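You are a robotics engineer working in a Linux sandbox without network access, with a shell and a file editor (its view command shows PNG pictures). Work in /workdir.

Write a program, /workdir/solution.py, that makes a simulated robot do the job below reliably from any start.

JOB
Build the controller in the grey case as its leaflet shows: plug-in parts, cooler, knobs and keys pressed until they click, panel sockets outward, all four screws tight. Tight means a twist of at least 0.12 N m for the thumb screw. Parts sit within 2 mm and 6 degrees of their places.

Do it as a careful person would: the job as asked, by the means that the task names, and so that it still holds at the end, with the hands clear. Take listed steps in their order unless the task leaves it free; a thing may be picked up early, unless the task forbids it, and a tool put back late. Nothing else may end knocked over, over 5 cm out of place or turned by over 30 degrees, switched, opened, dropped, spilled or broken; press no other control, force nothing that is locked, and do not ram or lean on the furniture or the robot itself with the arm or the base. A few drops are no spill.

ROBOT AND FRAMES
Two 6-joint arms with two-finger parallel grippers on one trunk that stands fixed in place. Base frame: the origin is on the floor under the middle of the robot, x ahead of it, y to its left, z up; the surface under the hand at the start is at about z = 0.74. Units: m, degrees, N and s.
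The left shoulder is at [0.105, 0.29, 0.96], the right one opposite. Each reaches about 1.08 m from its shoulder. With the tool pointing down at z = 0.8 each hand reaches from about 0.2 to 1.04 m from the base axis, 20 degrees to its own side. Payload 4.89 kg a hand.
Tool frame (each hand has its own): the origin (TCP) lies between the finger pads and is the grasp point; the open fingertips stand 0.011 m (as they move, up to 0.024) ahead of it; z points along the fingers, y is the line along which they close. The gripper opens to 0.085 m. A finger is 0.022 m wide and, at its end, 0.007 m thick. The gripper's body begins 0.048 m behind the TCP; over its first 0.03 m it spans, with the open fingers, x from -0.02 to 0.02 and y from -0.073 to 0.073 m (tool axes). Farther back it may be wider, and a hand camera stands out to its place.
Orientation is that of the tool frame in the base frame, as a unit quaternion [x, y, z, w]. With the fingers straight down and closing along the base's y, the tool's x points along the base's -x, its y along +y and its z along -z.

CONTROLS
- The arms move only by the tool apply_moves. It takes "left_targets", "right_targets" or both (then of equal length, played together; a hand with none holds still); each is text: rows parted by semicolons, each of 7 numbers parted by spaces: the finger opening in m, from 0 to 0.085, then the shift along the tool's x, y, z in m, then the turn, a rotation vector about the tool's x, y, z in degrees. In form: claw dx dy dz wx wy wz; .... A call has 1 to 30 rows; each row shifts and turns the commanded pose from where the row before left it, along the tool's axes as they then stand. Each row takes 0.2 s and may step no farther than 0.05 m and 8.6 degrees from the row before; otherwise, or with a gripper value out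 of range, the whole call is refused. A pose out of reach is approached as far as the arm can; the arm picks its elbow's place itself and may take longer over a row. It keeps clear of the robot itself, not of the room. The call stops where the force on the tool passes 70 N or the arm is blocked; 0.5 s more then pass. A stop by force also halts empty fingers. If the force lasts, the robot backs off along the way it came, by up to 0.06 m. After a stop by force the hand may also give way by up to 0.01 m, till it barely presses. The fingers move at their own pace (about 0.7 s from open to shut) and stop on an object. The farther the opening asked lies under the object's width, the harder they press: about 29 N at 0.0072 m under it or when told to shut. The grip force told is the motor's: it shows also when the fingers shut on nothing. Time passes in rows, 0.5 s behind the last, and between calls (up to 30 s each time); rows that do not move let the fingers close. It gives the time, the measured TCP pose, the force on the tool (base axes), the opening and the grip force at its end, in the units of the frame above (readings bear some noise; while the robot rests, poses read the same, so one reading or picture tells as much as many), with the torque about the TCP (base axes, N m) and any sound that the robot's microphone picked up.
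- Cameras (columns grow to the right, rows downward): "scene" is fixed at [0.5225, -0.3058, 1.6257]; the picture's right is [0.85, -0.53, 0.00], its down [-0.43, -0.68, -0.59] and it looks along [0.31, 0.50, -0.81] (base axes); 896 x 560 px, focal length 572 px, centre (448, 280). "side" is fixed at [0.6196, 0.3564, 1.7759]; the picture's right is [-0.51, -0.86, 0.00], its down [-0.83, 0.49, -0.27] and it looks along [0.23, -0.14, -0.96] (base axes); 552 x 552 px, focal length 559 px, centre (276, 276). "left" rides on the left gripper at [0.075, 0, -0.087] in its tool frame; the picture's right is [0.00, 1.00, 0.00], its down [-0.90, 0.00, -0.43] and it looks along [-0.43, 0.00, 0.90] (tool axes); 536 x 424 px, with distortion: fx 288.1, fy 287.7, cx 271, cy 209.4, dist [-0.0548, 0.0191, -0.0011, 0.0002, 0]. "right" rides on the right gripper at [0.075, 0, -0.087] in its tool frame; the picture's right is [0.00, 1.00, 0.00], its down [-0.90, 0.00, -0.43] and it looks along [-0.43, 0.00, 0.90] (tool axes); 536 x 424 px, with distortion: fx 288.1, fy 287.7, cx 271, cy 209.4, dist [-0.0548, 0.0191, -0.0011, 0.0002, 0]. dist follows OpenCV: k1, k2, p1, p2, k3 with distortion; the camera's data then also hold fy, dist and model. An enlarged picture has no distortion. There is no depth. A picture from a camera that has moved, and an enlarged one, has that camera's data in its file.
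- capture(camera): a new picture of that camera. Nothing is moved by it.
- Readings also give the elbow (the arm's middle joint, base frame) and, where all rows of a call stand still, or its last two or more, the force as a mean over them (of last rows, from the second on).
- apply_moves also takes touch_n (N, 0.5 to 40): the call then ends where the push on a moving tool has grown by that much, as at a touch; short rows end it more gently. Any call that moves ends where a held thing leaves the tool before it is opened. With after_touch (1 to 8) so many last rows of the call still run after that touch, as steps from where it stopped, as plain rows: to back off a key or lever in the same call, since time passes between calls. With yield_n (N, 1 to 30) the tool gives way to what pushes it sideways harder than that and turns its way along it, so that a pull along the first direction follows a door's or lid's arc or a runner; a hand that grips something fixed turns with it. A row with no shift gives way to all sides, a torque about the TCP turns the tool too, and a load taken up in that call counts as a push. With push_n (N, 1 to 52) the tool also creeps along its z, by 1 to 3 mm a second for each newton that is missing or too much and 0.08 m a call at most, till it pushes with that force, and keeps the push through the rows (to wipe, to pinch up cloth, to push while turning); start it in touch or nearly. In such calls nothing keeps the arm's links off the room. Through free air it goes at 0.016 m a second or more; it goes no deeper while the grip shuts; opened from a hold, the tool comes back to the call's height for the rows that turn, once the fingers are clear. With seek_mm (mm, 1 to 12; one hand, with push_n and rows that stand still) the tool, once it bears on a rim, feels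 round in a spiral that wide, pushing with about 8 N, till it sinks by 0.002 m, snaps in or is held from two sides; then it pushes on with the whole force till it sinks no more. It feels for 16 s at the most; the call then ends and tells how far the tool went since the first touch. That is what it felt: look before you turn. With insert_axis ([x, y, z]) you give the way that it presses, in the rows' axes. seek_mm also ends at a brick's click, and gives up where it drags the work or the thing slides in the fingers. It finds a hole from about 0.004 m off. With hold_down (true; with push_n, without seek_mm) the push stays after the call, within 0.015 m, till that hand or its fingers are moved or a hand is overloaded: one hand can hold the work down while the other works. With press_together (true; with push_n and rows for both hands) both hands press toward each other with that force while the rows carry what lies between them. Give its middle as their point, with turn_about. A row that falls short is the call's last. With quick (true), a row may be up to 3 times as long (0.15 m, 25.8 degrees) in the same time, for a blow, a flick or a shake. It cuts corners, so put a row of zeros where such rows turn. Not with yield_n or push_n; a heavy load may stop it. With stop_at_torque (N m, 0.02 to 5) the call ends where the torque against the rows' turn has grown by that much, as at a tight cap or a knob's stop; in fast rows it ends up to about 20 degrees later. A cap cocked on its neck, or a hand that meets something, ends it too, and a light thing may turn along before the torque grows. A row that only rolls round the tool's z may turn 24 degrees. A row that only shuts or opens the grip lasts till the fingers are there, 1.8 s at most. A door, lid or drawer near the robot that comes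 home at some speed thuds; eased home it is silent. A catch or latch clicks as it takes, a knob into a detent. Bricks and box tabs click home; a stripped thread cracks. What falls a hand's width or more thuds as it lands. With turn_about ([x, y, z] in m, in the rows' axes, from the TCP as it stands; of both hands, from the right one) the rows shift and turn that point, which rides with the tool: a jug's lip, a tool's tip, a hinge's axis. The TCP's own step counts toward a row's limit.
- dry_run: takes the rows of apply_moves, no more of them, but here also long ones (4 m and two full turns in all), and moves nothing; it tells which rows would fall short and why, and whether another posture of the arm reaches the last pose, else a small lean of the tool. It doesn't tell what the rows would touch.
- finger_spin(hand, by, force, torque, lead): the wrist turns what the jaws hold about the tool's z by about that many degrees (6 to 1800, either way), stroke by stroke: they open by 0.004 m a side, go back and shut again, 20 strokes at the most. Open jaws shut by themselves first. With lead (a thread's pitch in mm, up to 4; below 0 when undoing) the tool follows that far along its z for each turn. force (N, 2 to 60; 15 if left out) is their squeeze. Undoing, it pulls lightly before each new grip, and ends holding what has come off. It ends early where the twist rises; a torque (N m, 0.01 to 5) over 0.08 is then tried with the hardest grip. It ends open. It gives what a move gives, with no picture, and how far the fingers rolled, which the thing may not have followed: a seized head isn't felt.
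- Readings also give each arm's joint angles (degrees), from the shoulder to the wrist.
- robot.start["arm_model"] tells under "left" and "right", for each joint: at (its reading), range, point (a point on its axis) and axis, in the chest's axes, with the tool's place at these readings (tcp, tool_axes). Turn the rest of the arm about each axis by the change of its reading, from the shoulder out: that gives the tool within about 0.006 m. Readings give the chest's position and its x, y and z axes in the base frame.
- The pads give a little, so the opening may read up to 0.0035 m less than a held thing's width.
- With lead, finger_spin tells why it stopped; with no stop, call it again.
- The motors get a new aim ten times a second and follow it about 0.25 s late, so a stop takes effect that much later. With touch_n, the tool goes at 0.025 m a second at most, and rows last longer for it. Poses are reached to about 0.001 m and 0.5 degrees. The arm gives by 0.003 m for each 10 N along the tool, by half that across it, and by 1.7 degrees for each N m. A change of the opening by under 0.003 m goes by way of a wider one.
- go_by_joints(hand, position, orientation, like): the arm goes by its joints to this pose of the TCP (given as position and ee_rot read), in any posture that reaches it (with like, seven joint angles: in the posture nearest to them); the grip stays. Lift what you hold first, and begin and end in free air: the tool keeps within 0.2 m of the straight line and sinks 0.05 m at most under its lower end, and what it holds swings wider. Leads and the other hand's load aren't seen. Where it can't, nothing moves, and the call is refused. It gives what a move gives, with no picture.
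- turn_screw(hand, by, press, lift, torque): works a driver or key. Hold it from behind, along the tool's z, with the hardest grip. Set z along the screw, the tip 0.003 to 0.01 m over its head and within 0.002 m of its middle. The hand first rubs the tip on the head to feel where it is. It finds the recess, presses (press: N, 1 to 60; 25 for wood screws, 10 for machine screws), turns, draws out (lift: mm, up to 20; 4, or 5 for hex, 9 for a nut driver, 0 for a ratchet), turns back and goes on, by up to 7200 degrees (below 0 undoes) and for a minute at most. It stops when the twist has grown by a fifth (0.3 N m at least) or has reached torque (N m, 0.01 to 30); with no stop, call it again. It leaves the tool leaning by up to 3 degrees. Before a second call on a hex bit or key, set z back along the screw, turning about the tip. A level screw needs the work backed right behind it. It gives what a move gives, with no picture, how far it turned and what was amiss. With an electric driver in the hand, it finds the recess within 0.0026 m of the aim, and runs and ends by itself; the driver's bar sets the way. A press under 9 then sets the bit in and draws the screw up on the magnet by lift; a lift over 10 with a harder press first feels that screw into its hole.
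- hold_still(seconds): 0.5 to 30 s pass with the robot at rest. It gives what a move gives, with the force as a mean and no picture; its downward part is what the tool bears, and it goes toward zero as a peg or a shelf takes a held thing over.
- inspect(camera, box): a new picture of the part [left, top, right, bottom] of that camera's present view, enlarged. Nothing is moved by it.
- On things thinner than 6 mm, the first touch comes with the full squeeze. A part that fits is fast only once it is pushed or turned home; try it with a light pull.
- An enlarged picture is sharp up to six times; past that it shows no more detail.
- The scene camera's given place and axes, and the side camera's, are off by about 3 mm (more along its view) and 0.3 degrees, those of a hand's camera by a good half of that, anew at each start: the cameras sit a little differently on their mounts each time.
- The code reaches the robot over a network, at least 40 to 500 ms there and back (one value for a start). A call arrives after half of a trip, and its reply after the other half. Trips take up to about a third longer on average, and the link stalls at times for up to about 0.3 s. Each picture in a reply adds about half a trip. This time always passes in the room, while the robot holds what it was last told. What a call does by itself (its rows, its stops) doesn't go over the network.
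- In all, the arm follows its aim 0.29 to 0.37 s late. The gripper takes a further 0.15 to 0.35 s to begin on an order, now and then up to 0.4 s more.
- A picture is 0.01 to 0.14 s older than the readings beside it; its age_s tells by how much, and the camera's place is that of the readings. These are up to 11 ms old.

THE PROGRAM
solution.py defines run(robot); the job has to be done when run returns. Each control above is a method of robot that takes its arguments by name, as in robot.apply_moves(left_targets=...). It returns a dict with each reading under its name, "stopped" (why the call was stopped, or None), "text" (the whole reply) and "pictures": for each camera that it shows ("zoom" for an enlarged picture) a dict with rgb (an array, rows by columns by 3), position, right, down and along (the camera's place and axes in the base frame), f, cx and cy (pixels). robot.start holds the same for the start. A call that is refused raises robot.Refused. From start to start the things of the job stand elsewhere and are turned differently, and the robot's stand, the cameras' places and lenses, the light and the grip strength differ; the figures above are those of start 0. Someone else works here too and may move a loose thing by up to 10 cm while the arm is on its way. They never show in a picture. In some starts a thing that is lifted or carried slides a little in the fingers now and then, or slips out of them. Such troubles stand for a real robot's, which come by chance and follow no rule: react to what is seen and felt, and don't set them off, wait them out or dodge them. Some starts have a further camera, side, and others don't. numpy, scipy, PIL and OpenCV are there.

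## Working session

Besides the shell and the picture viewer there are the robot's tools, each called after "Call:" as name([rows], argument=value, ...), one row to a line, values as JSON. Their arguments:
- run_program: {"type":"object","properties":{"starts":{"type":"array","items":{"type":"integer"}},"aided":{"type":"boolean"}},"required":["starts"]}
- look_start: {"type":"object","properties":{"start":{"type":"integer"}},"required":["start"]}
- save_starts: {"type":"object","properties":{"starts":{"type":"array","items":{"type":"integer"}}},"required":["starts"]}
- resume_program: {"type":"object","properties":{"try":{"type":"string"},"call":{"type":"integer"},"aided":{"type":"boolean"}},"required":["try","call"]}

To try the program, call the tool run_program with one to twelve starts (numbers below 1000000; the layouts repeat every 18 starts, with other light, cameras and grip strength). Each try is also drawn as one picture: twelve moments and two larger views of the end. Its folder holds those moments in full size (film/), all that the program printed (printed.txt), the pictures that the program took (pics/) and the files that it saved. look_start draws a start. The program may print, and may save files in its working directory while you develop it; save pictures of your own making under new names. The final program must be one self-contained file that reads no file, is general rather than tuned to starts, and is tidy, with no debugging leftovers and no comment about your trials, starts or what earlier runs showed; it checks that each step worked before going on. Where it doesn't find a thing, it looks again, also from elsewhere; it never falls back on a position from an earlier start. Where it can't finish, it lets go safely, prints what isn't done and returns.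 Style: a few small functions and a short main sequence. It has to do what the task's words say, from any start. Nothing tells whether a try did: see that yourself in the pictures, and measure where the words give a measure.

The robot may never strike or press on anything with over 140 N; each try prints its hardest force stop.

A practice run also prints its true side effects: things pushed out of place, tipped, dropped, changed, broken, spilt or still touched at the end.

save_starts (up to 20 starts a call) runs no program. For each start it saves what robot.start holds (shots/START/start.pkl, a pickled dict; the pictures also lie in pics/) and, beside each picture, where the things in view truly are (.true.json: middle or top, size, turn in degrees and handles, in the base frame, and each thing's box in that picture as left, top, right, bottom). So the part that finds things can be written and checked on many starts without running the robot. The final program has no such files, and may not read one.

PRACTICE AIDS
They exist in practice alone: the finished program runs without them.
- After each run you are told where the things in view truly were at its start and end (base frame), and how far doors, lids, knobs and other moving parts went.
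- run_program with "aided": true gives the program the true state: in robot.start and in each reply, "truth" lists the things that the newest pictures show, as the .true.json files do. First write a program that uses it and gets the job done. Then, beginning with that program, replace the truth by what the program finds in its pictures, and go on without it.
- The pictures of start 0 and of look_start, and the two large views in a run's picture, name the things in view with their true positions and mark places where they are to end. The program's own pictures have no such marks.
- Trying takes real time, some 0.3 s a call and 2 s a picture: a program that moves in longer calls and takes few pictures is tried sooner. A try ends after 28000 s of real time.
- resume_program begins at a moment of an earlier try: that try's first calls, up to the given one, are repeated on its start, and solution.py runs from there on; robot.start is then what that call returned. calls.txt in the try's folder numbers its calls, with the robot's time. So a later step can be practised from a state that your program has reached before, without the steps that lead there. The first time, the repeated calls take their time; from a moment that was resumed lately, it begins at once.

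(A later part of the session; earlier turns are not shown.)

Call:
run_program(starts=[52,53,54,55,56,57,58,59,60,61,62,63])

```text
start 52: the program ran to its end; ended at 1821 s after 698 calls; force stops 0; side effects: none; picture: runs/027_start52/film.png
truly, at the start (base frame, m): controller case middle [0.886, 0.206, 0.764], turned -76.0 degrees; main board middle [0.677, 0.465, 0.78], turned -77.0 degrees; case fan middle [0.92, 0.403, 0.763], turned -86.0 degrees; input panel middle [0.903, -0.099, 0.764], turned -90.0 degrees; output panel middle [0.947, -0.099, 0.764], turned -90.0 degrees; controller cover middle [0.68, -0.08, 0.764], turned -107.0 degrees; plug-in relay middle [0.861, 0.495, 0.761], turned 4.0 degrees; power brick middle [0.864, 0.447, 0.759], turned -86.0 degrees; radio card middle [0.914, 0.499, 0.761], turned -86.0 degrees; input card middle [0.917, 0.451, 0.761], turned 94.0 degrees; backup battery middle [0.867, 0.399, 0.762], turned -86.0 degrees; processor cooler middle [0.803, 0.482, 0.764], turned -86.0 degrees; key cap middle [0.806, 0.43, 0.759], turned -86.0 degrees; key cap middle [0.809, 0.392, 0.759], turned -86.0 degrees; thumb screw middle [0.854, -0.012, 0.754], turned -90.0 degrees; thumb screw middle [0.854, -0.046, 0.754], turned -90.0 degrees
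truly, at the end (base frame, m): controller case middle [0.681, 0.209, 0.764], turned -89.0 degrees; main board middle [0.681, 0.209, 0.777], turned -89.0 degrees; case fan middle [0.683, 0.119, 0.766], turned -89.0 degrees; input panel middle [0.609, 0.207, 0.767], turned -89.0 degrees; output panel middle [0.753, 0.211, 0.767], turned -89.0 degrees; controller cover middle [0.681, 0.209, 0.798], turned -89.0 degrees; plug-in relay middle [0.676, 0.265, 0.769], turned -89.0 degrees; power brick middle [0.712, 0.266, 0.766], turned -89.0 degrees; radio card middle [0.711, 0.226, 0.768], turned -89.0 degrees; input card middle [0.712, 0.194, 0.768], turned 91.0 degrees; backup battery middle [0.714, 0.156, 0.769], turned -89.0 degrees; processor cooler middle [0.677, 0.157, 0.766], turned -89.0 degrees; key cap middle [0.644, 0.226, 0.8], turned -87.0 degrees; key cap middle [0.645, 0.192, 0.8], turned -87.0 degrees; thumb screw middle [0.739, 0.302, 0.793], turned -117.0 degrees; thumb screw middle [0.623, 0.116, 0.793], turned -111.0 degrees

start 53: the program ran to its end; ended at 1716 s after 715 calls; force stops 0; side effects: none; picture: runs/027_start53/film.png
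truly, at the start (base frame, m): controller case middle [0.851, 0.182, 0.764], turned -112.0 degrees; main board middle [0.711, 0.428, 0.78], turned -78.0 degrees; case fan middle [0.97, 0.371, 0.763], turned -95.0 degrees; input panel middle [0.909, -0.095, 0.764], turned -89.0 degrees; output panel middle [0.953, -0.094, 0.764], turned -89.0 degrees; controller cover middle [0.7, -0.086, 0.764], turned -91.0 degrees; plug-in relay middle [0.924, 0.471, 0.761], turned -5.0 degrees; power brick middle [0.92, 0.423, 0.759], turned -95.0 degrees; radio card middle [0.978, 0.467, 0.761], turned -95.0 degrees; input card middle [0.974, 0.419, 0.761], turned 85.0 degrees; backup battery middle [0.916, 0.375, 0.762], turned -95.0 degrees; processor cooler middle [0.866, 0.466, 0.764], turned -95.0 degrees; key cap middle [0.861, 0.414, 0.759], turned -95.0 degrees; key cap middle [0.858, 0.376, 0.759], turned -95.0 degrees; thumb screw middle [0.859, -0.008, 0.754], turned -89.0 degrees; thumb screw middle [0.859, -0.042, 0.754], turned -89.0 degrees
truly, at the end (base frame, m): controller case middle [0.684, 0.178, 0.764], turned -90.0 degrees; main board middle [0.684, 0.178, 0.777], turned -90.0 degrees; case fan middle [0.684, 0.088, 0.766], turned -90.0 degrees; input panel middle [0.611, 0.179, 0.767], turned -90.0 degrees; output panel middle [0.756, 0.178, 0.767], turned -90.0 degrees; controller cover middle [0.684, 0.178, 0.798], turned -90.0 degrees; plug-in relay middle [0.681, 0.235, 0.769], turned -90.0 degrees; power brick middle [0.716, 0.234, 0.766], turned -90.0 degrees; radio card middle [0.716, 0.194, 0.768], turned -90.0 degrees; input card middle [0.715, 0.162, 0.768], turned 90.0 degrees; backup battery middle [0.716, 0.124, 0.77], turned -90.0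 degrees; processor cooler middle [0.679, 0.126, 0.766], turned -90.0 degrees; key cap middle [0.648, 0.196, 0.8], turned -90.0 degrees; key cap middle [0.648, 0.162, 0.8], turned -90.0 degrees; thumb screw middle [0.744, 0.27, 0.793], turned -155.0 degrees; thumb screw middle [0.623, 0.087, 0.793], turned -110.0 degrees

start 54: the program ran to its end; ended at 1827 s after 732 calls; force stops 0; side effects: none; picture: runs/027_start54/film.png
truly, at the start (base frame, m): controller case middle [0.807, 0.179, 0.764], turned -112.0 degrees; main board middle [0.671, 0.461, 0.78], turned -91.0 degrees; case fan middle [0.971, 0.426, 0.763], turned -70.0 degrees; input panel middle [0.905, -0.078, 0.764], turned -87.0 degrees; output panel middle [0.948, -0.076, 0.764], turned -87.0 degrees; controller cover middle [0.704, -0.098, 0.764], turned -79.0 degrees; plug-in relay middle [0.887, 0.498, 0.761], turned 20.0 degrees; power brick middle [0.903, 0.453, 0.759], turned -70.0 degrees; radio card middle [0.937, 0.516, 0.761], turned -70.0 degrees; input card middle [0.954, 0.471, 0.761], turned 110.0 degrees; backup battery middle [0.92, 0.408, 0.762], turned -70.0 degrees; processor cooler middle [0.836, 0.468, 0.764], turned -70.0 degrees; key cap middle [0.854, 0.419, 0.759], turned -70.0 degrees; key cap middle [0.867, 0.384, 0.759], turned -70.0 degrees; thumb screw middle [0.851, 0.006, 0.754], turned -87.0 degrees; thumb screw middle [0.853, -0.028, 0.754], turned -87.0 degrees
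truly, at the end (base frame, m): controller case middle [0.683, 0.194, 0.764], turned -91.0 degrees; main board middle [0.683, 0.194, 0.777], turned -91.0 degrees; case fan middle [0.681, 0.104, 0.766], turned -91.0 degrees; input panel middle [0.61, 0.195, 0.767], turned -91.0 degrees; output panel middle [0.755, 0.193, 0.767], turned -91.0 degrees; controller cover middle [0.683, 0.194, 0.798], turned -91.0 degrees; plug-in relay middle [0.68, 0.25, 0.768], turned -91.0 degrees; power brick middle [0.716, 0.249, 0.766], turned -91.0 degrees; radio card middle [0.715, 0.21, 0.768], turned -90.0 degrees; input card middle [0.714, 0.178, 0.768], turned 89.0 degrees; backup battery middle [0.714, 0.139, 0.769], turned -91.0 degrees; processor cooler middle [0.677, 0.142, 0.766], turned -91.0 degrees; key cap middle [0.647, 0.211, 0.8], turned -89.0 degrees; key cap middle [0.647, 0.177, 0.8], turned -89.0 degrees; thumb screw middle [0.744, 0.286, 0.793], turned 87.0 degrees; thumb screw middle [0.622, 0.103, 0.793], turned 78.0 degrees

start 55: the program ran to its end; ended at 1674 s after 698 calls; force stops 0; side effects: none; picture: runs/027_start55/film.png
truly, at the start (base frame, m): controller case middle [0.808, 0.203, 0.764], turned -74.0 degrees; main board middle [0.701, 0.454, 0.78], turned -101.0 degrees; case fan middle [0.973, 0.428, 0.763], turned -70.0 degrees; input panel middle [0.889, -0.043, 0.764], turned -91.0 degrees; output panel middle [0.933, -0.043, 0.764], turned -91.0 degrees; controller cover middle [0.687, -0.07, 0.764], turned -79.0 degrees; plug-in relay middle [0.889, 0.5, 0.761], turned 20.0 degrees; power brick middle [0.906, 0.455, 0.759], turned -70.0 degrees; radio card middle [0.94, 0.518, 0.761], turned -70.0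 degrees; input card middle [0.956, 0.473, 0.761], turned 110.0 degrees; backup battery middle [0.922, 0.41, 0.762], turned -70.0 degrees; processor cooler middle [0.838, 0.47, 0.764], turned -70.0 degrees; key cap middle [0.856, 0.422, 0.759], turned -70.0 degrees; key cap middle [0.869, 0.386, 0.759], turned -70.0 degrees; thumb screw middle [0.841, 0.045, 0.754], turned -91.0 degrees; thumb screw middle [0.841, 0.011, 0.754], turned -91.0 degrees
truly, at the end (base frame, m): controller case middle [0.684, 0.2, 0.764], turned -89.0 degrees; main board middle [0.684, 0.199, 0.777], turned -89.0 degrees; case fan middle [0.686, 0.109, 0.766], turned -89.0 degrees; input panel middle [0.611, 0.198, 0.767], turned -89.0 degrees; output panel middle [0.756, 0.201, 0.767], turned -89.0 degrees; controller cover middle [0.684, 0.199, 0.798], turned -88.0 degrees; plug-in relay middle [0.679, 0.255, 0.77], turned -88.0 degrees; power brick middle [0.715, 0.256, 0.768], turned -89.0 degrees; radio card middle [0.715, 0.216, 0.768], turned -89.0 degrees; input card middle [0.715, 0.184, 0.768], turned 91.0 degrees; backup battery middle [0.717, 0.146, 0.769], turned -89.0 degrees; processor cooler middle [0.68, 0.147, 0.766], turned -89.0 degrees; key cap middle [0.648, 0.216, 0.8], turned -89.0 degrees; key cap middle [0.649, 0.182, 0.8], turned -88.0 degrees; thumb screw middle [0.741, 0.293, 0.793], turned -103.0 degrees; thumb screw middle [0.626, 0.106, 0.793], turned -112.0 degrees

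start 56: the program ran to its end; ended at 2281 s after 772 calls; force stops 0; side effects: none; picture: runs/027_start56/film.png
truly, at the start (base frame, m): controller case middle [0.861, 0.184, 0.764], turned -97.0 degrees; main board middle [0.677, 0.459, 0.78], turned -66.0 degrees; case fan middle [0.928, 0.363, 0.763], turned -105.0 degrees; input panel middle [0.916, -0.084, 0.764], turned -88.0 degrees; output panel middle [0.959, -0.082, 0.764], turned -88.0 degrees; controller cover middle [0.723, -0.086, 0.764], turned -85.0 degrees; plug-in relay middle [0.9, 0.469, 0.761], turned -15.0 degrees; power brick middle [0.888, 0.423, 0.759], turned -105.0 degrees; radio card middle [0.952, 0.456, 0.761], turned -105.0 degrees; input card middle [0.94, 0.409, 0.761], turned 75.0 degrees; backup battery middle [0.876, 0.376, 0.762], turned -105.0 degrees; processor cooler middle [0.842, 0.474, 0.764], turned -105.0 degrees; key cap middle [0.828, 0.424, 0.759], turned -105.0 degrees; key cap middle [0.819, 0.387, 0.759], turned -105.0 degrees; thumb screw middle [0.864, 0.001, 0.754], turned -88.0 degrees; thumb screw middle [0.865, -0.033, 0.754], turned -88.0 degrees
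truly, at the end (base frame, m): controller case middle [0.678, 0.191, 0.764], turned -92.0 degrees; main board middle [0.679, 0.19, 0.777], turned -92.0 degrees; case fan middle [0.675, 0.1, 0.766], turned -92.0 degrees; input panel middle [0.606, 0.193, 0.767], turned -92.0 degrees; output panel middle [0.751, 0.188, 0.767], turned -92.0 degrees; controller cover middle [0.678, 0.191, 0.798], turned -92.0 degrees; plug-in relay middle [0.677, 0.246, 0.768], turned -92.0 degrees; power brick middle [0.713, 0.245, 0.767], turned -92.0 degrees; radio card middle [0.71, 0.205, 0.768], turned -92.0 degrees; input card middle [0.709, 0.173, 0.768], turned 88.0 degrees; backup battery middle [0.709, 0.135, 0.769], turned -92.0 degrees; processor cooler middle [0.672, 0.139, 0.766], turned -92.0 degrees; key cap middle [0.643, 0.209, 0.8], turned -90.0 degrees; key cap middle [0.642, 0.175, 0.8], turned -90.0 degrees; thumb screw middle [0.741, 0.281, 0.793], turned 84.0 degrees; thumb screw middle [0.615, 0.101, 0.793], turned -110.0 degrees

start 57: the program ran to its end; ended at 1784 s after 726 calls; force stops 0; side effects: none; picture: runs/027_start57/film.png
truly, at the start (base frame, m): controller case middle [0.824, 0.205, 0.764], turned -89.0 degrees; main board middle [0.683, 0.474, 0.78], turned -86.0 degrees; case fan middle [0.956, 0.444, 0.763], turned -67.0 degrees; input panel middle [0.93, -0.032, 0.764], turned -99.0 degrees; output panel middle [0.973, -0.039, 0.764], turned -99.0 degrees; controller cover middle [0.722, -0.057, 0.764], turned -78.0 degrees; plug-in relay middle [0.869, 0.511, 0.761], turned 23.0 degrees; power brick middle [0.887, 0.467, 0.759], turned -67.0 degrees; radio card middle [0.918, 0.532, 0.761], turned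 -67.0 degrees; input card middle [0.937, 0.488, 0.761], turned 113.0 degrees; backup battery middle [0.906, 0.423, 0.762], turned -67.0 degrees; processor cooler middle [0.819, 0.479, 0.764], turned -67.0 degrees; key cap middle [0.84, 0.431, 0.759], turned -67.0 degrees; key cap middle [0.854, 0.396, 0.759], turned -67.0 degrees; thumb screw middle [0.895, 0.061, 0.754], turned -99.0 degrees; thumb screw middle [0.89, 0.028, 0.754], turned -99.0 degrees
truly, at the end (base frame, m): controller case middle [0.681, 0.225, 0.764], turned -90.0 degrees; main board middle [0.68, 0.226, 0.777], turned -90.0 degrees; case fan middle [0.68, 0.135, 0.766], turned -90.0 degrees; input panel middle [0.608, 0.226, 0.767], turned -90.0 degrees; output panel middle [0.753, 0.225, 0.767], turned -90.0 degrees; controller cover middle [0.68, 0.226, 0.798], turned -90.0 degrees; plug-in relay middle [0.676, 0.282, 0.768], turned -90.0 degrees; power brick middle [0.712, 0.282, 0.766], turned -90.0 degrees; radio card middle [0.711, 0.242, 0.768], turned -90.0 degrees; input card middle [0.711, 0.21, 0.768], turned 90.0 degrees; backup battery middle [0.712, 0.172, 0.769], turned -90.0 degrees; processor cooler middle [0.675, 0.174, 0.766], turned -90.0 degrees; key cap middle [0.644, 0.243, 0.8], turned -90.0 degrees; key cap middle [0.644, 0.209, 0.8], turned -66.0 degrees; thumb screw middle [0.741, 0.317, 0.793], turned -110.0 degrees; thumb screw middle [0.62, 0.134, 0.793], turned -111.0 degrees

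start 58: the program ran to its end; ended at 1823 s after 696 calls; force stops 0; side effects: none; picture: runs/027_start58/film.png
truly, at the start (base frame, m): controller case middle [0.816, 0.204, 0.764], turned -95.0 degrees; main board middle [0.67, 0.447, 0.78], turned -78.0 degrees; case fan middle [0.964, 0.394, 0.763], turned -103.0 degrees; input panel middle [0.925, -0.04, 0.764], turned -79.0 degrees; output panel middle [0.968, -0.031, 0.764], turned -79.0 degrees; controller cover middle [0.704, -0.088, 0.764], turned -75.0 degrees; plug-in relay middle [0.933, 0.5, 0.761], turned -13.0 degrees; power brick middle [0.923, 0.453, 0.759], turned -103.0 degrees; radio card middle [0.986, 0.488, 0.761], turned -103.0 degrees; input card middle [0.975, 0.441, 0.761], turned 77.0 degrees; backup battery middle [0.912, 0.406, 0.762], turned -103.0 degrees; processor cooler middle [0.875, 0.503, 0.764], turned -103.0 degrees; key cap middle [0.863, 0.452, 0.759], turned -103.0 degrees; key cap middle [0.854, 0.415, 0.759], turned -103.0 degrees; thumb screw middle [0.86, 0.036, 0.754], turned -79.0 degrees; thumb screw middle [0.867, 0.003, 0.754], turned -79.0 degrees
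truly, at the end (base frame, m): controller case middle [0.682, 0.197, 0.764], turned -90.0 degrees; main board middle [0.683, 0.197, 0.777], turned -90.0 degrees; case fan middle [0.683, 0.106, 0.766], turned -90.0 degrees; input panel middle [0.61, 0.197, 0.767], turned -90.0 degrees; output panel middle [0.755, 0.197, 0.767], turned -90.0 degrees; controller cover middle [0.682, 0.197, 0.798], turned -90.0 degrees; plug-in relay middle [0.679, 0.253, 0.769], turned -91.0 degrees; power brick middle [0.715, 0.253, 0.766], turned -90.0 degrees; radio card middle [0.714, 0.213, 0.769], turned -90.0 degrees; input card middle [0.714, 0.181, 0.768], turned 90.0 degrees; backup battery middle [0.715, 0.144, 0.769], turned -91.0 degrees; processor cooler middle [0.678, 0.145, 0.766], turned -91.0 degrees; key cap middle [0.647, 0.214, 0.8], turned -91.0 degrees; key cap middle [0.647, 0.18, 0.8], turned -88.0 degrees; thumb screw middle [0.742, 0.289, 0.793], turned -91.0 degrees; thumb screw middle [0.623, 0.105, 0.793], turned -107.0 degrees

start 59: the program ran to its end; ended at 1699 s after 683 calls; force stops 0; side effects: none; picture: runs/027_start59/film.png
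truly, at the start (base frame, m): controller case middle [0.892, 0.187, 0.764], turned -105.0 degrees; main board middle [0.707, 0.425, 0.78], turned -81.0 degrees; case fan middle [0.941, 0.401, 0.763], turned -96.0 degrees; input panel middle [0.883, -0.095, 0.764], turned -87.0 degrees; output panel middle [0.927, -0.093, 0.764], turned -87.0 degrees; controller cover middle [0.688, -0.105, 0.764], turned -96.0 degrees; plug-in relay middle [0.897, 0.502, 0.761], turned -6.0 degrees; power brick middle [0.892, 0.454, 0.759], turned -96.0 degrees; radio card middle [0.951, 0.496, 0.761], turned -96.0 degrees; input card middle [0.946, 0.448, 0.761], turned 84.0 degrees; backup battery middle [0.888, 0.406, 0.762], turned -96.0 degrees; processor cooler middle [0.839, 0.498, 0.764], turned -96.0 degrees; key cap middle [0.833, 0.446, 0.759], turned -96.0 degrees; key cap middle [0.829, 0.408, 0.759], turned -96.0 degrees; thumb screw middle [0.829, -0.011, 0.754], turned -87.0 degrees; thumb screw middle [0.831, -0.045, 0.754], turned -87.0 degrees
truly, at the end (base frame, m): controller case middle [0.684, 0.171, 0.764], turned -90.0 degrees; main board middle [0.684, 0.17, 0.777], turned -90.0 degrees; case fan middle [0.684, 0.08, 0.766], turned -89.0 degrees; input panel middle [0.611, 0.17, 0.767], turned -90.0 degrees; output panel middle [0.756, 0.171, 0.767], turned -90.0 degrees; controller cover middle [0.684, 0.17, 0.798], turned -89.0 degrees; plug-in relay middle [0.68, 0.226, 0.768], turned -89.0 degrees; power brick middle [0.716, 0.226, 0.767], turned -89.0 degrees; radio card middle [0.715, 0.186, 0.768], turned -90.0 degrees; input card middle [0.715, 0.154, 0.768], turned 90.0 degrees; backup battery middle [0.716, 0.116, 0.769], turned -90.0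 degrees; processor cooler middle [0.679, 0.118, 0.766], turned -90.0 degrees; key cap middle [0.648, 0.187, 0.8], turned -89.0 degrees; key cap middle [0.648, 0.153, 0.8], turned -90.0 degrees; thumb screw middle [0.743, 0.263, 0.793], turned -112.0 degrees; thumb screw middle [0.624, 0.078, 0.793], turned -113.0 degrees

start 60: the program ran to its end; ended at 2025 s after 799 calls; force stops 0; side effects: none; picture: runs/027_start60/film.png
truly, at the start (base frame, m): controller case middle [0.897, 0.179, 0.764], turned -65.0 degrees; main board middle [0.664, 0.396, 0.78], turned -83.0 degrees; case fan middle [0.941, 0.431, 0.763], turned -72.0 degrees; input panel middle [0.943, -0.089, 0.764], turned -97.0 degrees; output panel middle [0.987, -0.094, 0.764], turned -97.0 degrees; controller cover middle [0.754, -0.094, 0.764], turned -87.0 degrees; plug-in relay middle [0.859, 0.505, 0.761], turned 18.0 degrees; power brick middle [0.875, 0.46, 0.759], turned -72.0 degrees; radio card middle [0.911, 0.522, 0.761], turned -72.0 degrees; input card middle [0.926, 0.477, 0.761], turned 108.0 degrees; backup battery middle [0.89, 0.414, 0.762], turned -72.0 degrees; processor cooler middle [0.808, 0.477, 0.764], turned -72.0 degrees; key cap middle [0.824, 0.428, 0.759], turned -72.0 degrees; key cap middle [0.836, 0.392, 0.759], turned -72.0 degrees; thumb screw middle [0.905, 0.003, 0.754], turned -97.0 degrees; thumb screw middle [0.901, -0.03, 0.754], turned -97.0 degrees
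truly, at the end (base frame, m): controller case middle [0.684, 0.163, 0.764], turned -88.0 degrees; main board middle [0.684, 0.164, 0.777], turned -88.0 degrees; case fan middle [0.686, 0.072, 0.766], turned 92.0 degrees; input panel middle [0.611, 0.161, 0.767], turned -88.0 degrees; output panel middle [0.756, 0.165, 0.767], turned -88.0 degrees; controller cover middle [0.684, 0.164, 0.798], turned -88.0 degrees; plug-in relay middle [0.679, 0.219, 0.768], turned -89.0 degrees; power brick middle [0.715, 0.22, 0.767], turned -89.0 degrees; radio card middle [0.715, 0.18, 0.768], turned -88.0 degrees; input card middle [0.716, 0.148, 0.768], turned 92.0 degrees; backup battery middle [0.718, 0.11, 0.769], turned -89.0 degrees; processor cooler middle [0.681, 0.111, 0.766], turned -89.0 degrees; key cap middle [0.648, 0.18, 0.8], turned -91.0 degrees; key cap middle [0.649, 0.146, 0.8], turned -90.0 degrees; thumb screw middle [0.741, 0.257, 0.793], turned -70.0 degrees; thumb screw middle [0.626, 0.07, 0.793], turned -95.0 degrees

start 61: the program ran to its end; ended at 1912 s after 770 calls; force stops 0; side effects: none; picture: runs/027_start61/film.png
truly, at the start (base frame, m): controller case middle [0.875, 0.18, 0.764], turned -104.0 degrees; main board middle [0.67, 0.494, 0.78], turned -94.0 degrees; case fan middle [0.933, 0.402, 0.763], turned -97.0 degrees; input panel middle [0.945, -0.097, 0.764], turned -98.0 degrees; output panel middle [0.988, -0.103, 0.764], turned -98.0 degrees; controller cover middle [0.706, -0.083, 0.764], turned -72.0 degrees; plug-in relay middle [0.892, 0.504, 0.761], turned -7.0 degrees; power brick middle [0.886, 0.457, 0.759], turned -97.0 degrees; radio card middle [0.945, 0.498, 0.761], turned -97.0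 degrees; input card middle [0.939, 0.45, 0.761], turned 83.0 degrees; backup battery middle [0.88, 0.409, 0.762], turned -97.0 degrees; processor cooler middle [0.833, 0.501, 0.764], turned -97.0 degrees; key cap middle [0.826, 0.45, 0.759], turned -97.0 degrees; key cap middle [0.822, 0.412, 0.759], turned -97.0 degrees; thumb screw middle [0.908, -0.004, 0.754], turned -98.0 degrees; thumb screw middle [0.903, -0.038, 0.754], turned -98.0 degrees
truly, at the end (base frame, m): controller case middle [0.686, 0.227, 0.764], turned -89.0 degrees; main board middle [0.686, 0.227, 0.777], turned -89.0 degrees; case fan middle [0.686, 0.136, 0.766], turned -89.0 degrees; input panel middle [0.613, 0.226, 0.767], turned -89.0 degrees; output panel middle [0.758, 0.228, 0.767], turned -89.0 degrees; controller cover middle [0.685, 0.228, 0.798], turned -89.0 degrees; plug-in relay middle [0.681, 0.284, 0.768], turned -89.0 degrees; power brick middle [0.717, 0.284, 0.766], turned -89.0 degrees; radio card middle [0.716, 0.244, 0.769], turned -89.0 degrees; input card middle [0.717, 0.212, 0.768], turned 91.0 degrees; backup battery middle [0.718, 0.174, 0.769], turned -89.0 degrees; processor cooler middle [0.681, 0.175, 0.766], turned -89.0 degrees; key cap middle [0.649, 0.244, 0.8], turned -122.0 degrees; key cap middle [0.65, 0.21, 0.8], turned -89.0 degrees; thumb screw middle [0.745, 0.32, 0.793], turned -116.0 degrees; thumb screw middle [0.627, 0.134, 0.793], turned -99.0 degrees

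start 62: the program ran to its end; ended at 1768 s after 713 calls; force stops 0; side effects: none; picture: runs/027_start62/film.png
truly, at the start (base frame, m): controller case middle [0.839, 0.214, 0.764], turned -82.0 degrees; main board middle [0.664, 0.397, 0.78], turned -92.0 degrees; case fan middle [0.939, 0.389, 0.763], turned -115.0 degrees; input panel middle [0.903, -0.093, 0.764], turned -92.0 degrees; output panel middle [0.946, -0.095, 0.764], turned -92.0 degrees; controller cover middle [0.71, -0.108, 0.764], turned -96.0 degrees; plug-in relay middle [0.93, 0.498, 0.761], turned -25.0 degrees; power brick middle [0.91, 0.455, 0.759], turned -115.0 degrees; radio card middle [0.979, 0.476, 0.761], turned -115.0 degrees; input card middle [0.959, 0.432, 0.761], turned 65.0 degrees; backup battery middle [0.89, 0.411, 0.762], turned -115.0 degrees; processor cooler middle [0.873, 0.513, 0.764], turned -115.0 degrees; key cap middle [0.852, 0.466, 0.759], turned -115.0 degrees; key cap middle [0.836, 0.432, 0.759], turned -115.0 degrees; thumb screw middle [0.857, -0.004, 0.754], turned -92.0 degrees; thumb screw middle [0.856, -0.038, 0.754], turned -92.0 degrees
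truly, at the end (base frame, m): controller case middle [0.684, 0.157, 0.764], turned -89.0 degrees; main board middle [0.683, 0.158, 0.777], turned -89.0 degrees; case fan middle [0.685, 0.067, 0.766], turned -89.0 degrees; input panel middle [0.611, 0.156, 0.767], turned -89.0 degrees; output panel middle [0.756, 0.158, 0.767], turned -89.0 degrees; controller cover middle [0.683, 0.158, 0.798], turned -89.0 degrees; plug-in relay middle [0.678, 0.213, 0.768], turned -89.0 degrees; power brick middle [0.714, 0.214, 0.766], turned -89.0 degrees; radio card middle [0.714, 0.174, 0.768], turned -89.0 degrees; input card middle [0.715, 0.142, 0.769], turned 91.0 degrees; backup battery middle [0.717, 0.104, 0.769], turned -89.0 degrees; processor cooler middle [0.68, 0.106, 0.766], turned -88.0 degrees; key cap middle [0.647, 0.174, 0.8], turned -88.0 degrees; key cap middle [0.648, 0.14, 0.8], turned -86.0 degrees; thumb screw middle [0.742, 0.251, 0.793], turned -109.0 degrees; thumb screw middle [0.626, 0.064, 0.793], turned -106.0 degrees

start 63: the program ran to its end; ended at 1907 s after 767 calls; force stops 0; side effects: none; picture: runs/027_start63/film.png
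truly, at the start (base frame, m): controller case middle [0.875, 0.166, 0.764], turned -84.0 degrees; main board middle [0.668, 0.39, 0.78], turned -79.0 degrees; case fan middle [0.936, 0.326, 0.763], turned -112.0 degrees; input panel middle [0.917, -0.088, 0.764], turned -89.0 degrees; output panel middle [0.961, -0.087, 0.764], turned -89.0 degrees; controller cover middle [0.696, -0.117, 0.764], turned -105.0 degrees; plug-in relay middle [0.922, 0.435, 0.761], turned -22.0 degrees; power brick middle [0.904, 0.391, 0.759], turned -112.0 degrees; radio card middle [0.972, 0.415, 0.761], turned -112.0 degrees; input card middle [0.954, 0.37, 0.761], turned 68.0 degrees; backup battery middle [0.886, 0.346, 0.762], turned -112.0 degrees; processor cooler middle [0.865, 0.448, 0.764], turned -112.0 degrees; key cap middle [0.845, 0.4, 0.759], turned -112.0 degrees; key cap middle [0.831, 0.365, 0.759], turned -112.0 degrees; thumb screw middle [0.867, -0.001, 0.754], turned -89.0 degrees; thumb screw middle [0.867, -0.035, 0.754], turned -89.0 degrees
truly, at the end (base frame, m): controller case middle [0.681, 0.155, 0.764], turned -90.0 degrees; main board middle [0.681, 0.155, 0.777], turned -90.0 degrees; case fan middle [0.681, 0.064, 0.766], turned -90.0 degrees; input panel middle [0.608, 0.154, 0.767], turned -90.0 degrees; output panel middle [0.753, 0.155, 0.767], turned -90.0 degrees; controller cover middle [0.681, 0.155, 0.798], turned -90.0 degrees; plug-in relay middle [0.677, 0.211, 0.769], turned -90.0 degrees; power brick middle [0.713, 0.211, 0.766], turned -90.0 degrees; radio card middle [0.712, 0.171, 0.769], turned -90.0 degrees; input card middle [0.712, 0.139, 0.768], turned 90.0 degrees; backup battery middle [0.714, 0.101, 0.77], turned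 -89.0 degrees; processor cooler middle [0.676, 0.103, 0.766], turned -90.0 degrees; key cap middle [0.645, 0.172, 0.8], turned -91.0 degrees; key cap middle [0.645, 0.138, 0.8], turned -90.0 degrees; thumb screw middle [0.74, 0.247, 0.793], turned -86.0 degrees; thumb screw middle [0.621, 0.062, 0.793], turned -106.0 degrees
```

```bash
cd /workdir; for s in 52 53 54 55 56 57 58 59 60 61 62 63; do mkdir -p w/keep/027/$s; cp runs/027_start$s/{log.txt,calls.txt,printed.txt} w/keep/027/$s/; echo "#### $s $(cat runs/027_start$s/printed.txt | head -3)"; W=200 w/ev 027_start$s | grep -v "slide\|down\|real\|seek"; done
```

```text
#### 52 
#### 53 
#### 54 
#### 55 
#### 56 
[263 560s] TROUBLE the fan does not go into its place
[278 604s] TROUBLE the fan does not go into its place
[308 668s] SIGHT fan (0.74, 486, ([923.56, 360.44, 762.24]), 90) None
[310 687s] plan [923.45 360.38 782.24] 1.0 (40, 591, (-1.0), (([924., 360., 782.]), (1.0), (-1.0)))
#### 57 
#### 58 
#### 59 
#### 60 
[227 356s] TROUBLE the fan is not where it was
[245 391s] SIGHT fan (0.69, 521, ([941.4 , 432.71, 762.89]), 1) None
[247 409s] plan [941.67 432.27 782.83] 1.0 (40, 61, (-0.95), (([833., 282., 779.]), (1.0), (-0.94)))
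[280 497s] SIGHT fan (0.73, 704, ([832.29, 282.12, 759.89]), 0) None
[282 514s] plan [832.3 282.04 779.84] 1.0 (40, 62, (-0.91), (([833., 282., 779.]), (1.0), (-0.91)))
[330 616s] SIGHT fan (0.75, 779, ([833.71, 282.47, 759.74]), 90) None
[332 632s] plan [833.64 282.37 779.74] 1.0 (40, 580, (-1.0), (([942., 432., 783.]), (1.0), (-1.0)))
#### 61 
[697 1749s] TROUBLE the green key is not where it was
[715 1785s] SIGHT green key None None
[726 1813s] SIGHT green key None None
[737 1842s] SIGHT green key (0.9, 270, ([881.62, 502.67, 759.33]), 2) None
[739 1852s] plan [881.44 502.53 765.67] 1.0 (15, 689, (-1.0), (([827., 452., 766.]), (1.0), (-1.0)))
#### 62 
#### 63 
[280 462s] TROUBLE the fan does not go into its place
```

View /workdir/runs/027_start55/film.png

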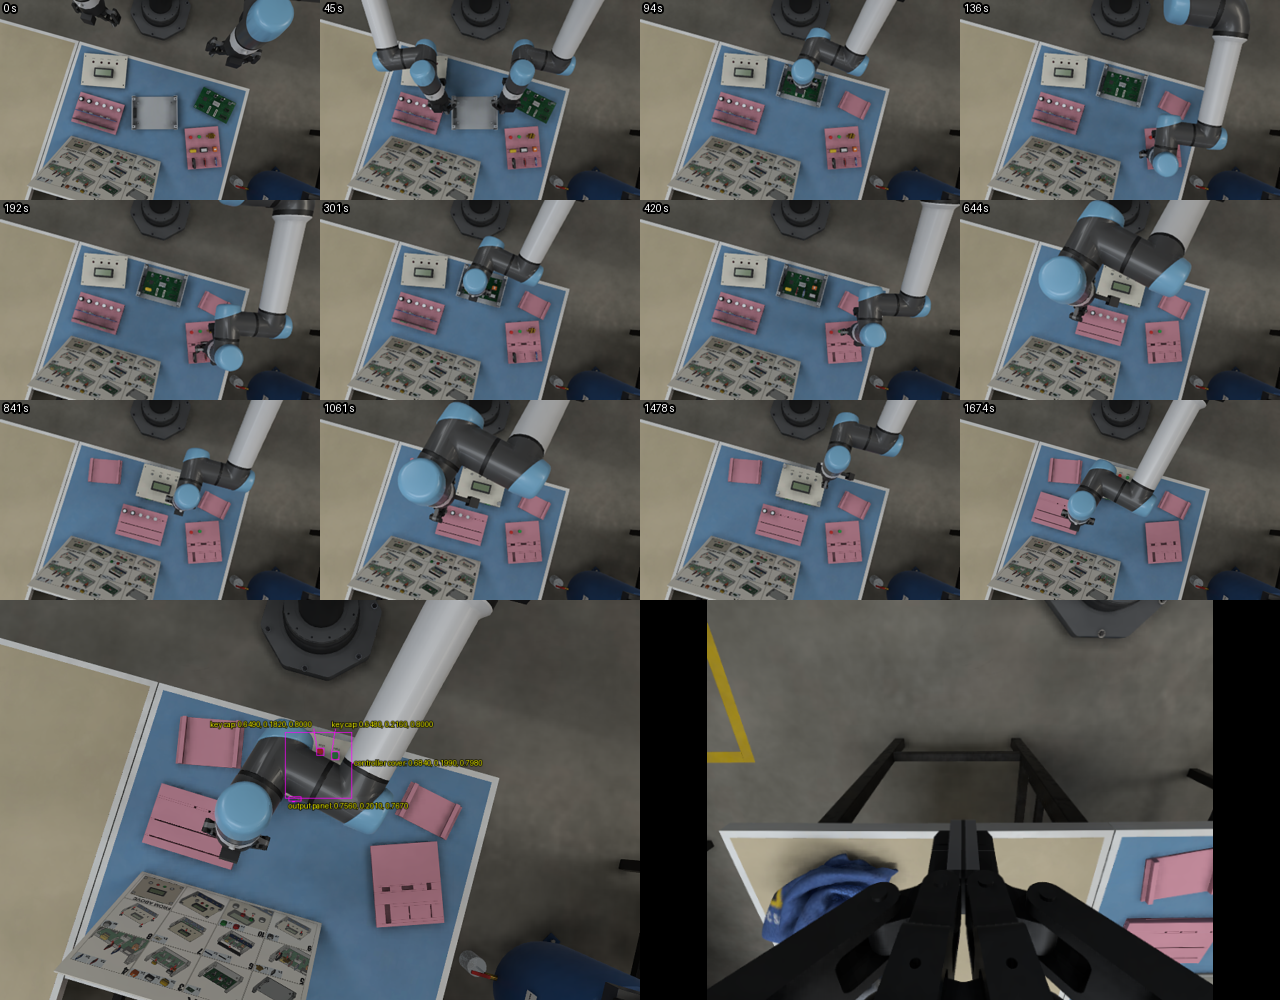

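```bash
cd /workdir && W=200 w/lg 027_start60 222 228; grep -h -B0 -A12 "== pick_up fan" runs/027_start*/log.txt | grep "fit sees" | awk '{print $NF}' | paste - - ; python3 -c "
import cv2,numpy as np
d='runs/027_start60/'
a=[cv2.imread(d+f) for f in ('loc0245.jpg','loc0280.jpg','loc0330.jpg')]
b=cv2.imread(d+'fit0227_sees.jpg'); b=np.hstack([b,np.zeros((b.shape[0],a[0].shape[1]-b.shape[1],3),np.uint8)])
im=np.vstack([b]+a); cv2.imwrite('w/a.png',cv2.resize(im,None,fx=.72,fy=.72))"
```

```text
[222 352s] . 11 [792.2 427.2 1126.2] f [0. 0.9 -0.5] g 84.9/0
[222 352s] e [2.2 2.2 3.35 0. -0.16 0.32] 11
[223 353s] . 2 [792.2 427.2 1126.2] f [0.1 -0.1 -0.4] g 84.9/0
[223 353s] e [2.2 2.2 3.35 0. -0.16 0.32] 2
[224 353s] == pick_up fan
[225 356s] . 11 [940.9 439.7 839.1] f [-0.1 0.3 -0.4] g 46.9/0
[225 356s] e [-1.51 1.85 3.55 0.12 -0.23 0.37] 11
[226 356s] fit sees [0.72 0.25 0. 0. 0. -0.08] 1.00 
[227 356s] fit sees [-0.04 0.19 0. 0. 0. 0.2 ] 0.51 
[227 356s] TROUBLE the fan is not where it was
[228 358s] . 2 [940.8 439.8 839. ] f [-0.3 0. -0.2] g 46.9/0 R [399.9 -499.8 1050.8] [0.3 0. -0.5]
1.00	0.62
1.00	0.63
1.00	0.60
1.00	0.64
1.00	0.65
1.00	0.66
1.00	0.63
0.98	0.57
1.00	0.51
1.00	0.64
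1.00	0.60
1.00	0.68
```

View /workdir/w/a.png

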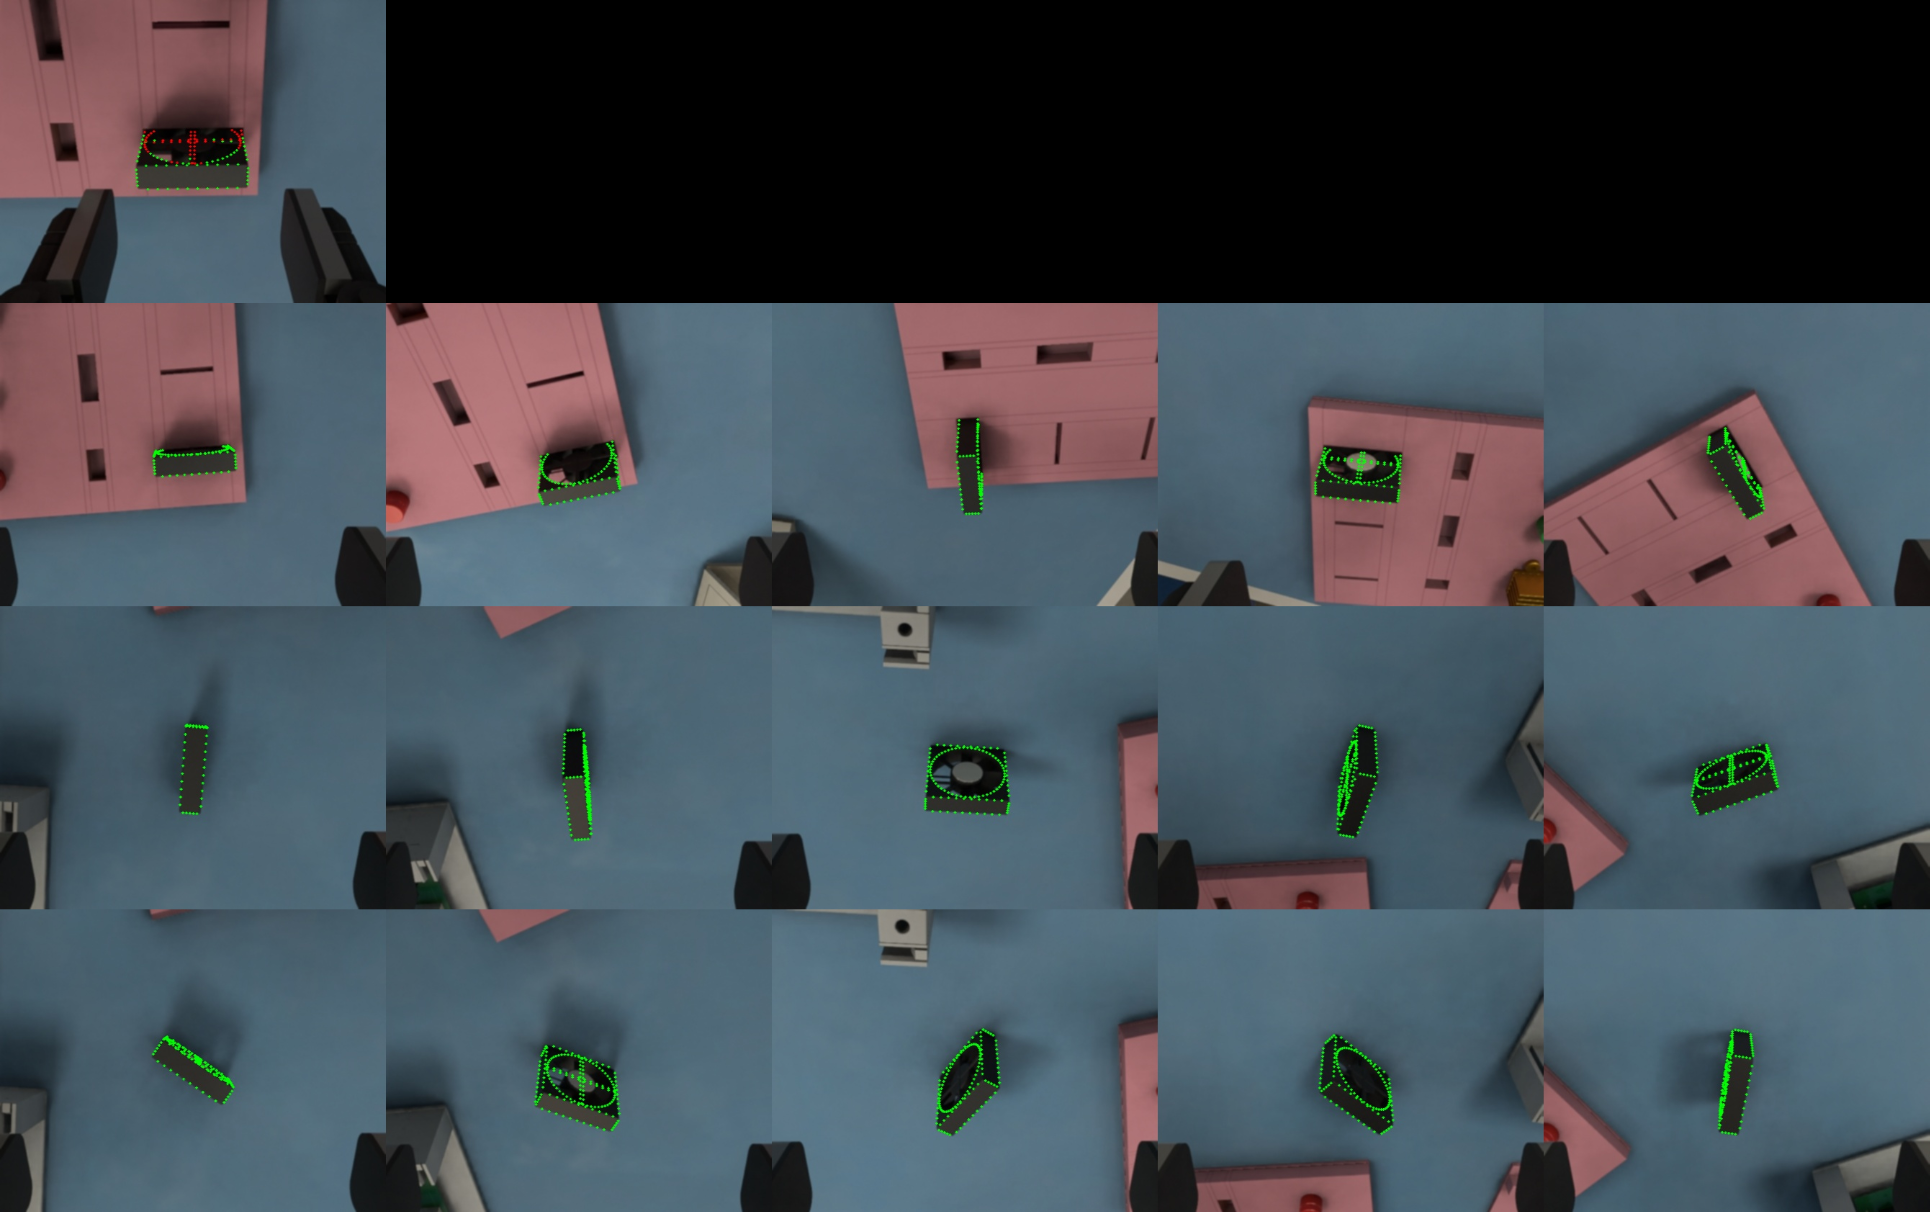

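```bash
cd /workdir && for s in 52 53 54 55 56 57 58 59 60 61 62 63; do echo "# $s"; awk '/== build_in fan/,/== build_in cooler/' runs/027_start$s/log.txt | grep -E "grasp|in_hand|\] over|\] light|\] seek|\] top|TROUBLE" | sed -E 's/ +/ /g; s/\[[0-9]+ [0-9]+s\] //' | tr '\n' ';' | cut -c1-900; echo; done
```

```text
# 52
grasp [ 0.67 0.74 1.06 0.01 -0.16 0.03] 39.9;fit in_hand [-0.36 0.14 0. -0. -0. 0. ] 0.45 ;fit in_hand [-0.17 0.06 0.52 0. -0.64 0. ] 0.59 ;over [ -0.19 0.16 -18.79 -0.16 -0.15 -0.04];light [-0.44 0.36 -0.49 -0.32 -0.48 -0.2 ] 0;top [-0.75 0.63 -0.24 0.48 0.49 0.29];

# 53
grasp [ 0.63 -0.54 0.64 0.32 -0.17 -0.04] 40.300000000000004;fit in_hand [ 0.28 0.09 0. 0. 0. -0. ] 0.36 ;fit in_hand [-0.28 0. 0.77 -0. -0.18 -0. ] 0.63 ;over [ 0.09 -0.3 -17.03 0.24 0.07 -0.36];light [-0.41 -0.2 -0.43 0.49 -0.01 -0.2 ] 0;top [ 0.21 0.2 -0.46 -0.32 -0.32 0.12];

# 54
grasp [ 1.63 0.5 -0.64 0.03 -0.16 0.15] 39.699999999999996;fit in_hand [ 0.6 -0.38 0. -0. -0. -0. ] 0.40 ;fit in_hand [ 0.03 -0.38 0.81 -0. -0.2 0. ] 0.54 ;over [ -0.34 -0.06 -17.39 0. 0.12 -0.08];light [-0.55 0.04 -0.29 0.16 0.12 0. ] 0;top [ 0.54 -1.17 -0.14 0. 0. -0.08];

# 55
grasp [ 0.2 -0.49 -0.42 0. 0. 0.3 ] 39.9;fit in_hand [ 1.08 -0.11 0. 0. 0. -0. ] 0.45 ;fit in_hand [-0.23 -0.13 0.48 -0. -0.33 0. ] 0.58 ;over [ 0.42 -0.24 -19.82 -0.16 0.15 -0.15];light [ 0.4 -0.04 -0.32 -0.24 0.07 -0.15] 0;top [ 0.23 0.9 -1.32 0.16 -0.16 0.18];

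# 56
grasp [ 0.16 -0.23 0.87 0.05 -0.25 -0.31] 40.0;fit in_hand [ 0.78 -0.11 0. -0. -0. -0. ] 0.44 ;fit in_hand [ 0.12 -0.18 2.19 0. 1.41 0. ] 0.39 ;over [ 0.29 0.11 -19.5 0.08 0.33 0.13];light [ 0.45 -0.29 -6.4 0.08 0.01 -0.03] 0;seek [ 0.82 -4.29 -6.2 -0.41 -0.64 0.86] 0;TROUBLE the fan does not go into its place;fit in_hand [-0.06 -0.04 3.21 -0. 1.05 0. ] 0.33 ;over [ 0.25 -0.13 -15.8 -0.17 -0.07 -0.09];light [-0.32 -0.52 -6.6 -0.25 -0.15 -0.09] 0;seek [ 3.72 -2.93 -5.91 0.46 -2.02 -0.1 ] 0;TROUBLE the fan does not go into its place;fit in_hand [-1.84 -0.19 4.78 -0.34 2.7 0.39] 0.47 ;grasp [-0.34 -0.41 -0.43 0.22 -0.17 -0.1 ] 39.9;fit in_hand [ 0.47 0.01 0. 0. -0. -0. ] 0.41 ;fit in_hand [-0.19 -0.15 0.64 -0. -0.62 -0. ] 0.66 ;over [ 0.19 0.14 -20.46 0. -0.29 -0.42];light [ 0.62 -0.18 -0.85 0.08 -0.37 -0.26] 0;top [-0.31 -0.13 -1.23 0.08 -0.08 0.23];

# 57
grasp [ 0.83 -0.29 2.47 0.25 -0.03 0.44] 39.6;fit in_hand [-0.59 -0.27 -0. 0. -0. -0. ] 0.41 ;fit in_hand [-0.06 0.11 0.29 -0. -0.69 0. ] 0.68 ;over [ 0.53 -0. -17.91 0. -0.02 0.04];light [-0.07 -0.1 -0.41 -0.16 -0.34 0.2 ] 0;top [ 0.3 0.76 -0.03 0.41 0.24 -0.28];

# 58
grasp [-0.09 0.47 -0.4 -0.39 0.13 0.07] 39.9;fit in_hand [-0.4 0.07 0. -0. -0. 0. ] 0.41 ;fit in_hand [-0.18 -0.08 0.42 0. -0.31 0. ] 0.55 ;over [ 0.43 0.35 -18.58 0.32 -0.27 0.22];light [-0.91 -0.16 -0.79 -0.08 -0.03 0.06] 0;top [ 1.26 -0.04 -0.9 0.08 -0.08 -0.43];

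# 59
grasp [-0.34 -0.52 -0.02 -0.32 0.02 -0.14] 40.0;fit in_hand [ 0.11 -0.19 -0. 0. -0. -0. ] 0.38 ;fit in_hand [-0.3 -0.18 0.4 -0. -0.03 -0. ] 0.50 ;over [ 0.27 0.26 -18.4 0.16 0.12 -0.17];light [-0.05 -0.44 -0.7 0.16 -0.05 -0.33] 0;top [ 0.42 1.14 -0.82 -0.4 0.24 0.23];

# 60
TROUBLE the fan is not where it was;grasp [ 0.11 0.58 -0.26 -0.09 -0.34 -0.12] 40.099999999999994;fit in_hand [-0.15 0.24 -0. 0. 0. -0. ] 0.41 ;fit in_hand [-0.77 0. 1.34 0.29 1.98 -0.01] 0.56 ;grasp [-0.14 0.84 -0.58 0.14 -0.31 -0.1 ] 39.9;fit in_hand [ 1.23 0.44 0. -0. 0. -0. ] 0.66 ;fit in_hand [-0.58 -0.17 0.74 -0.15 0.1 0.02] 0.72 ;grasp [-0.34 0.44 -0.51 0.1 0.17 0.09] 39.9;fit in_hand [-1.02 0.26 0. 0. 0. -0. ] 0.50 ;fit in_hand [-0.27 -0.13 0.5 -0. -0.25 -0. ] 0.46 ;over [ -0.18 -0.05 -18.24 -0.08 -0.18 -0.12];light [-0.41 -0.45 -0.74 0.08 -0.01 -0.29] 0;top [ 0.69 1.93 -0.75 -0.24 0.08 0.2 ];

# 61
grasp [-0.43 0.51 -0.4 0.16 -0.01 0.02] 40.0;fit in_hand [-0.57 -0.36 0. 0. -0. -0. ] 0.44 ;fit in_hand [-0.35 0.22 0.35 0. -0.12 -0. ] 0.61 ;over [ -0.07 0.12 -19.25 0.16 0.21 0.28];light [ -0.18 0.91 -14.45 0.16 0.21 0.28] 0;seek [-0.7 0.21 -0.45 0.09 -0.84 -0.21] 0;top [-0. -0.35 -0.2 -0. 0.16 -0.21];

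# 62
grasp [ 0.01 0.48 0.47 0. 0. -0.08] 40.0;fit in_hand [ 0.31 0. -0. -0. 0. -0. ] 0.52 ;fit in_hand [-0.04 -0.05 0.29 -0. -0.38 -0. ] 0.65 ;over [ -0.23 -0.25 -17.41 -0.08 0.03 -0.04];light [ 0.15 0.46 -0.61 -0.16 -0.05 -0.2 ] 0;top [-0.41 -0.69 -0.23 0.32 0.16 0.12];

# 63
grasp [ 1.44 0.06 -0.6 -0.06 0.09 0.02] 39.800000000000004;fit in_hand [-1.17 0.25 -0. -0. 0. 0. ] 0.49 ;fit in_hand [-0.26 -0.21 0.38 -0. -0.16 -0. ] 0.54 ;over [ 0.44 -0.01 -19.31 -0.16 -0.09 0.43];light [ 0.43 0.39 -16.91 -0.08 -0.01 0.27] 0;seek [ 2.53 1.1 -17. 0.08 -0.01 -1.19] 0;TROUBLE the fan does not go into its place;fit in_hand [-0.17 -0.01 0.16 -0. 0.15 -0. ] 0.54 ;over [ 0.1 -0.39 -17.15 0.24 0.13 0.28];light [ -0.1 -0.39 -16.45 -0.24 -0.35 0.11] 0;seek [-0.34 1.41 -0.85 2.6 -2.37 -0.78] 0;top [-0.6 0.85 -0.6 -0. 0.16 0.11];
```

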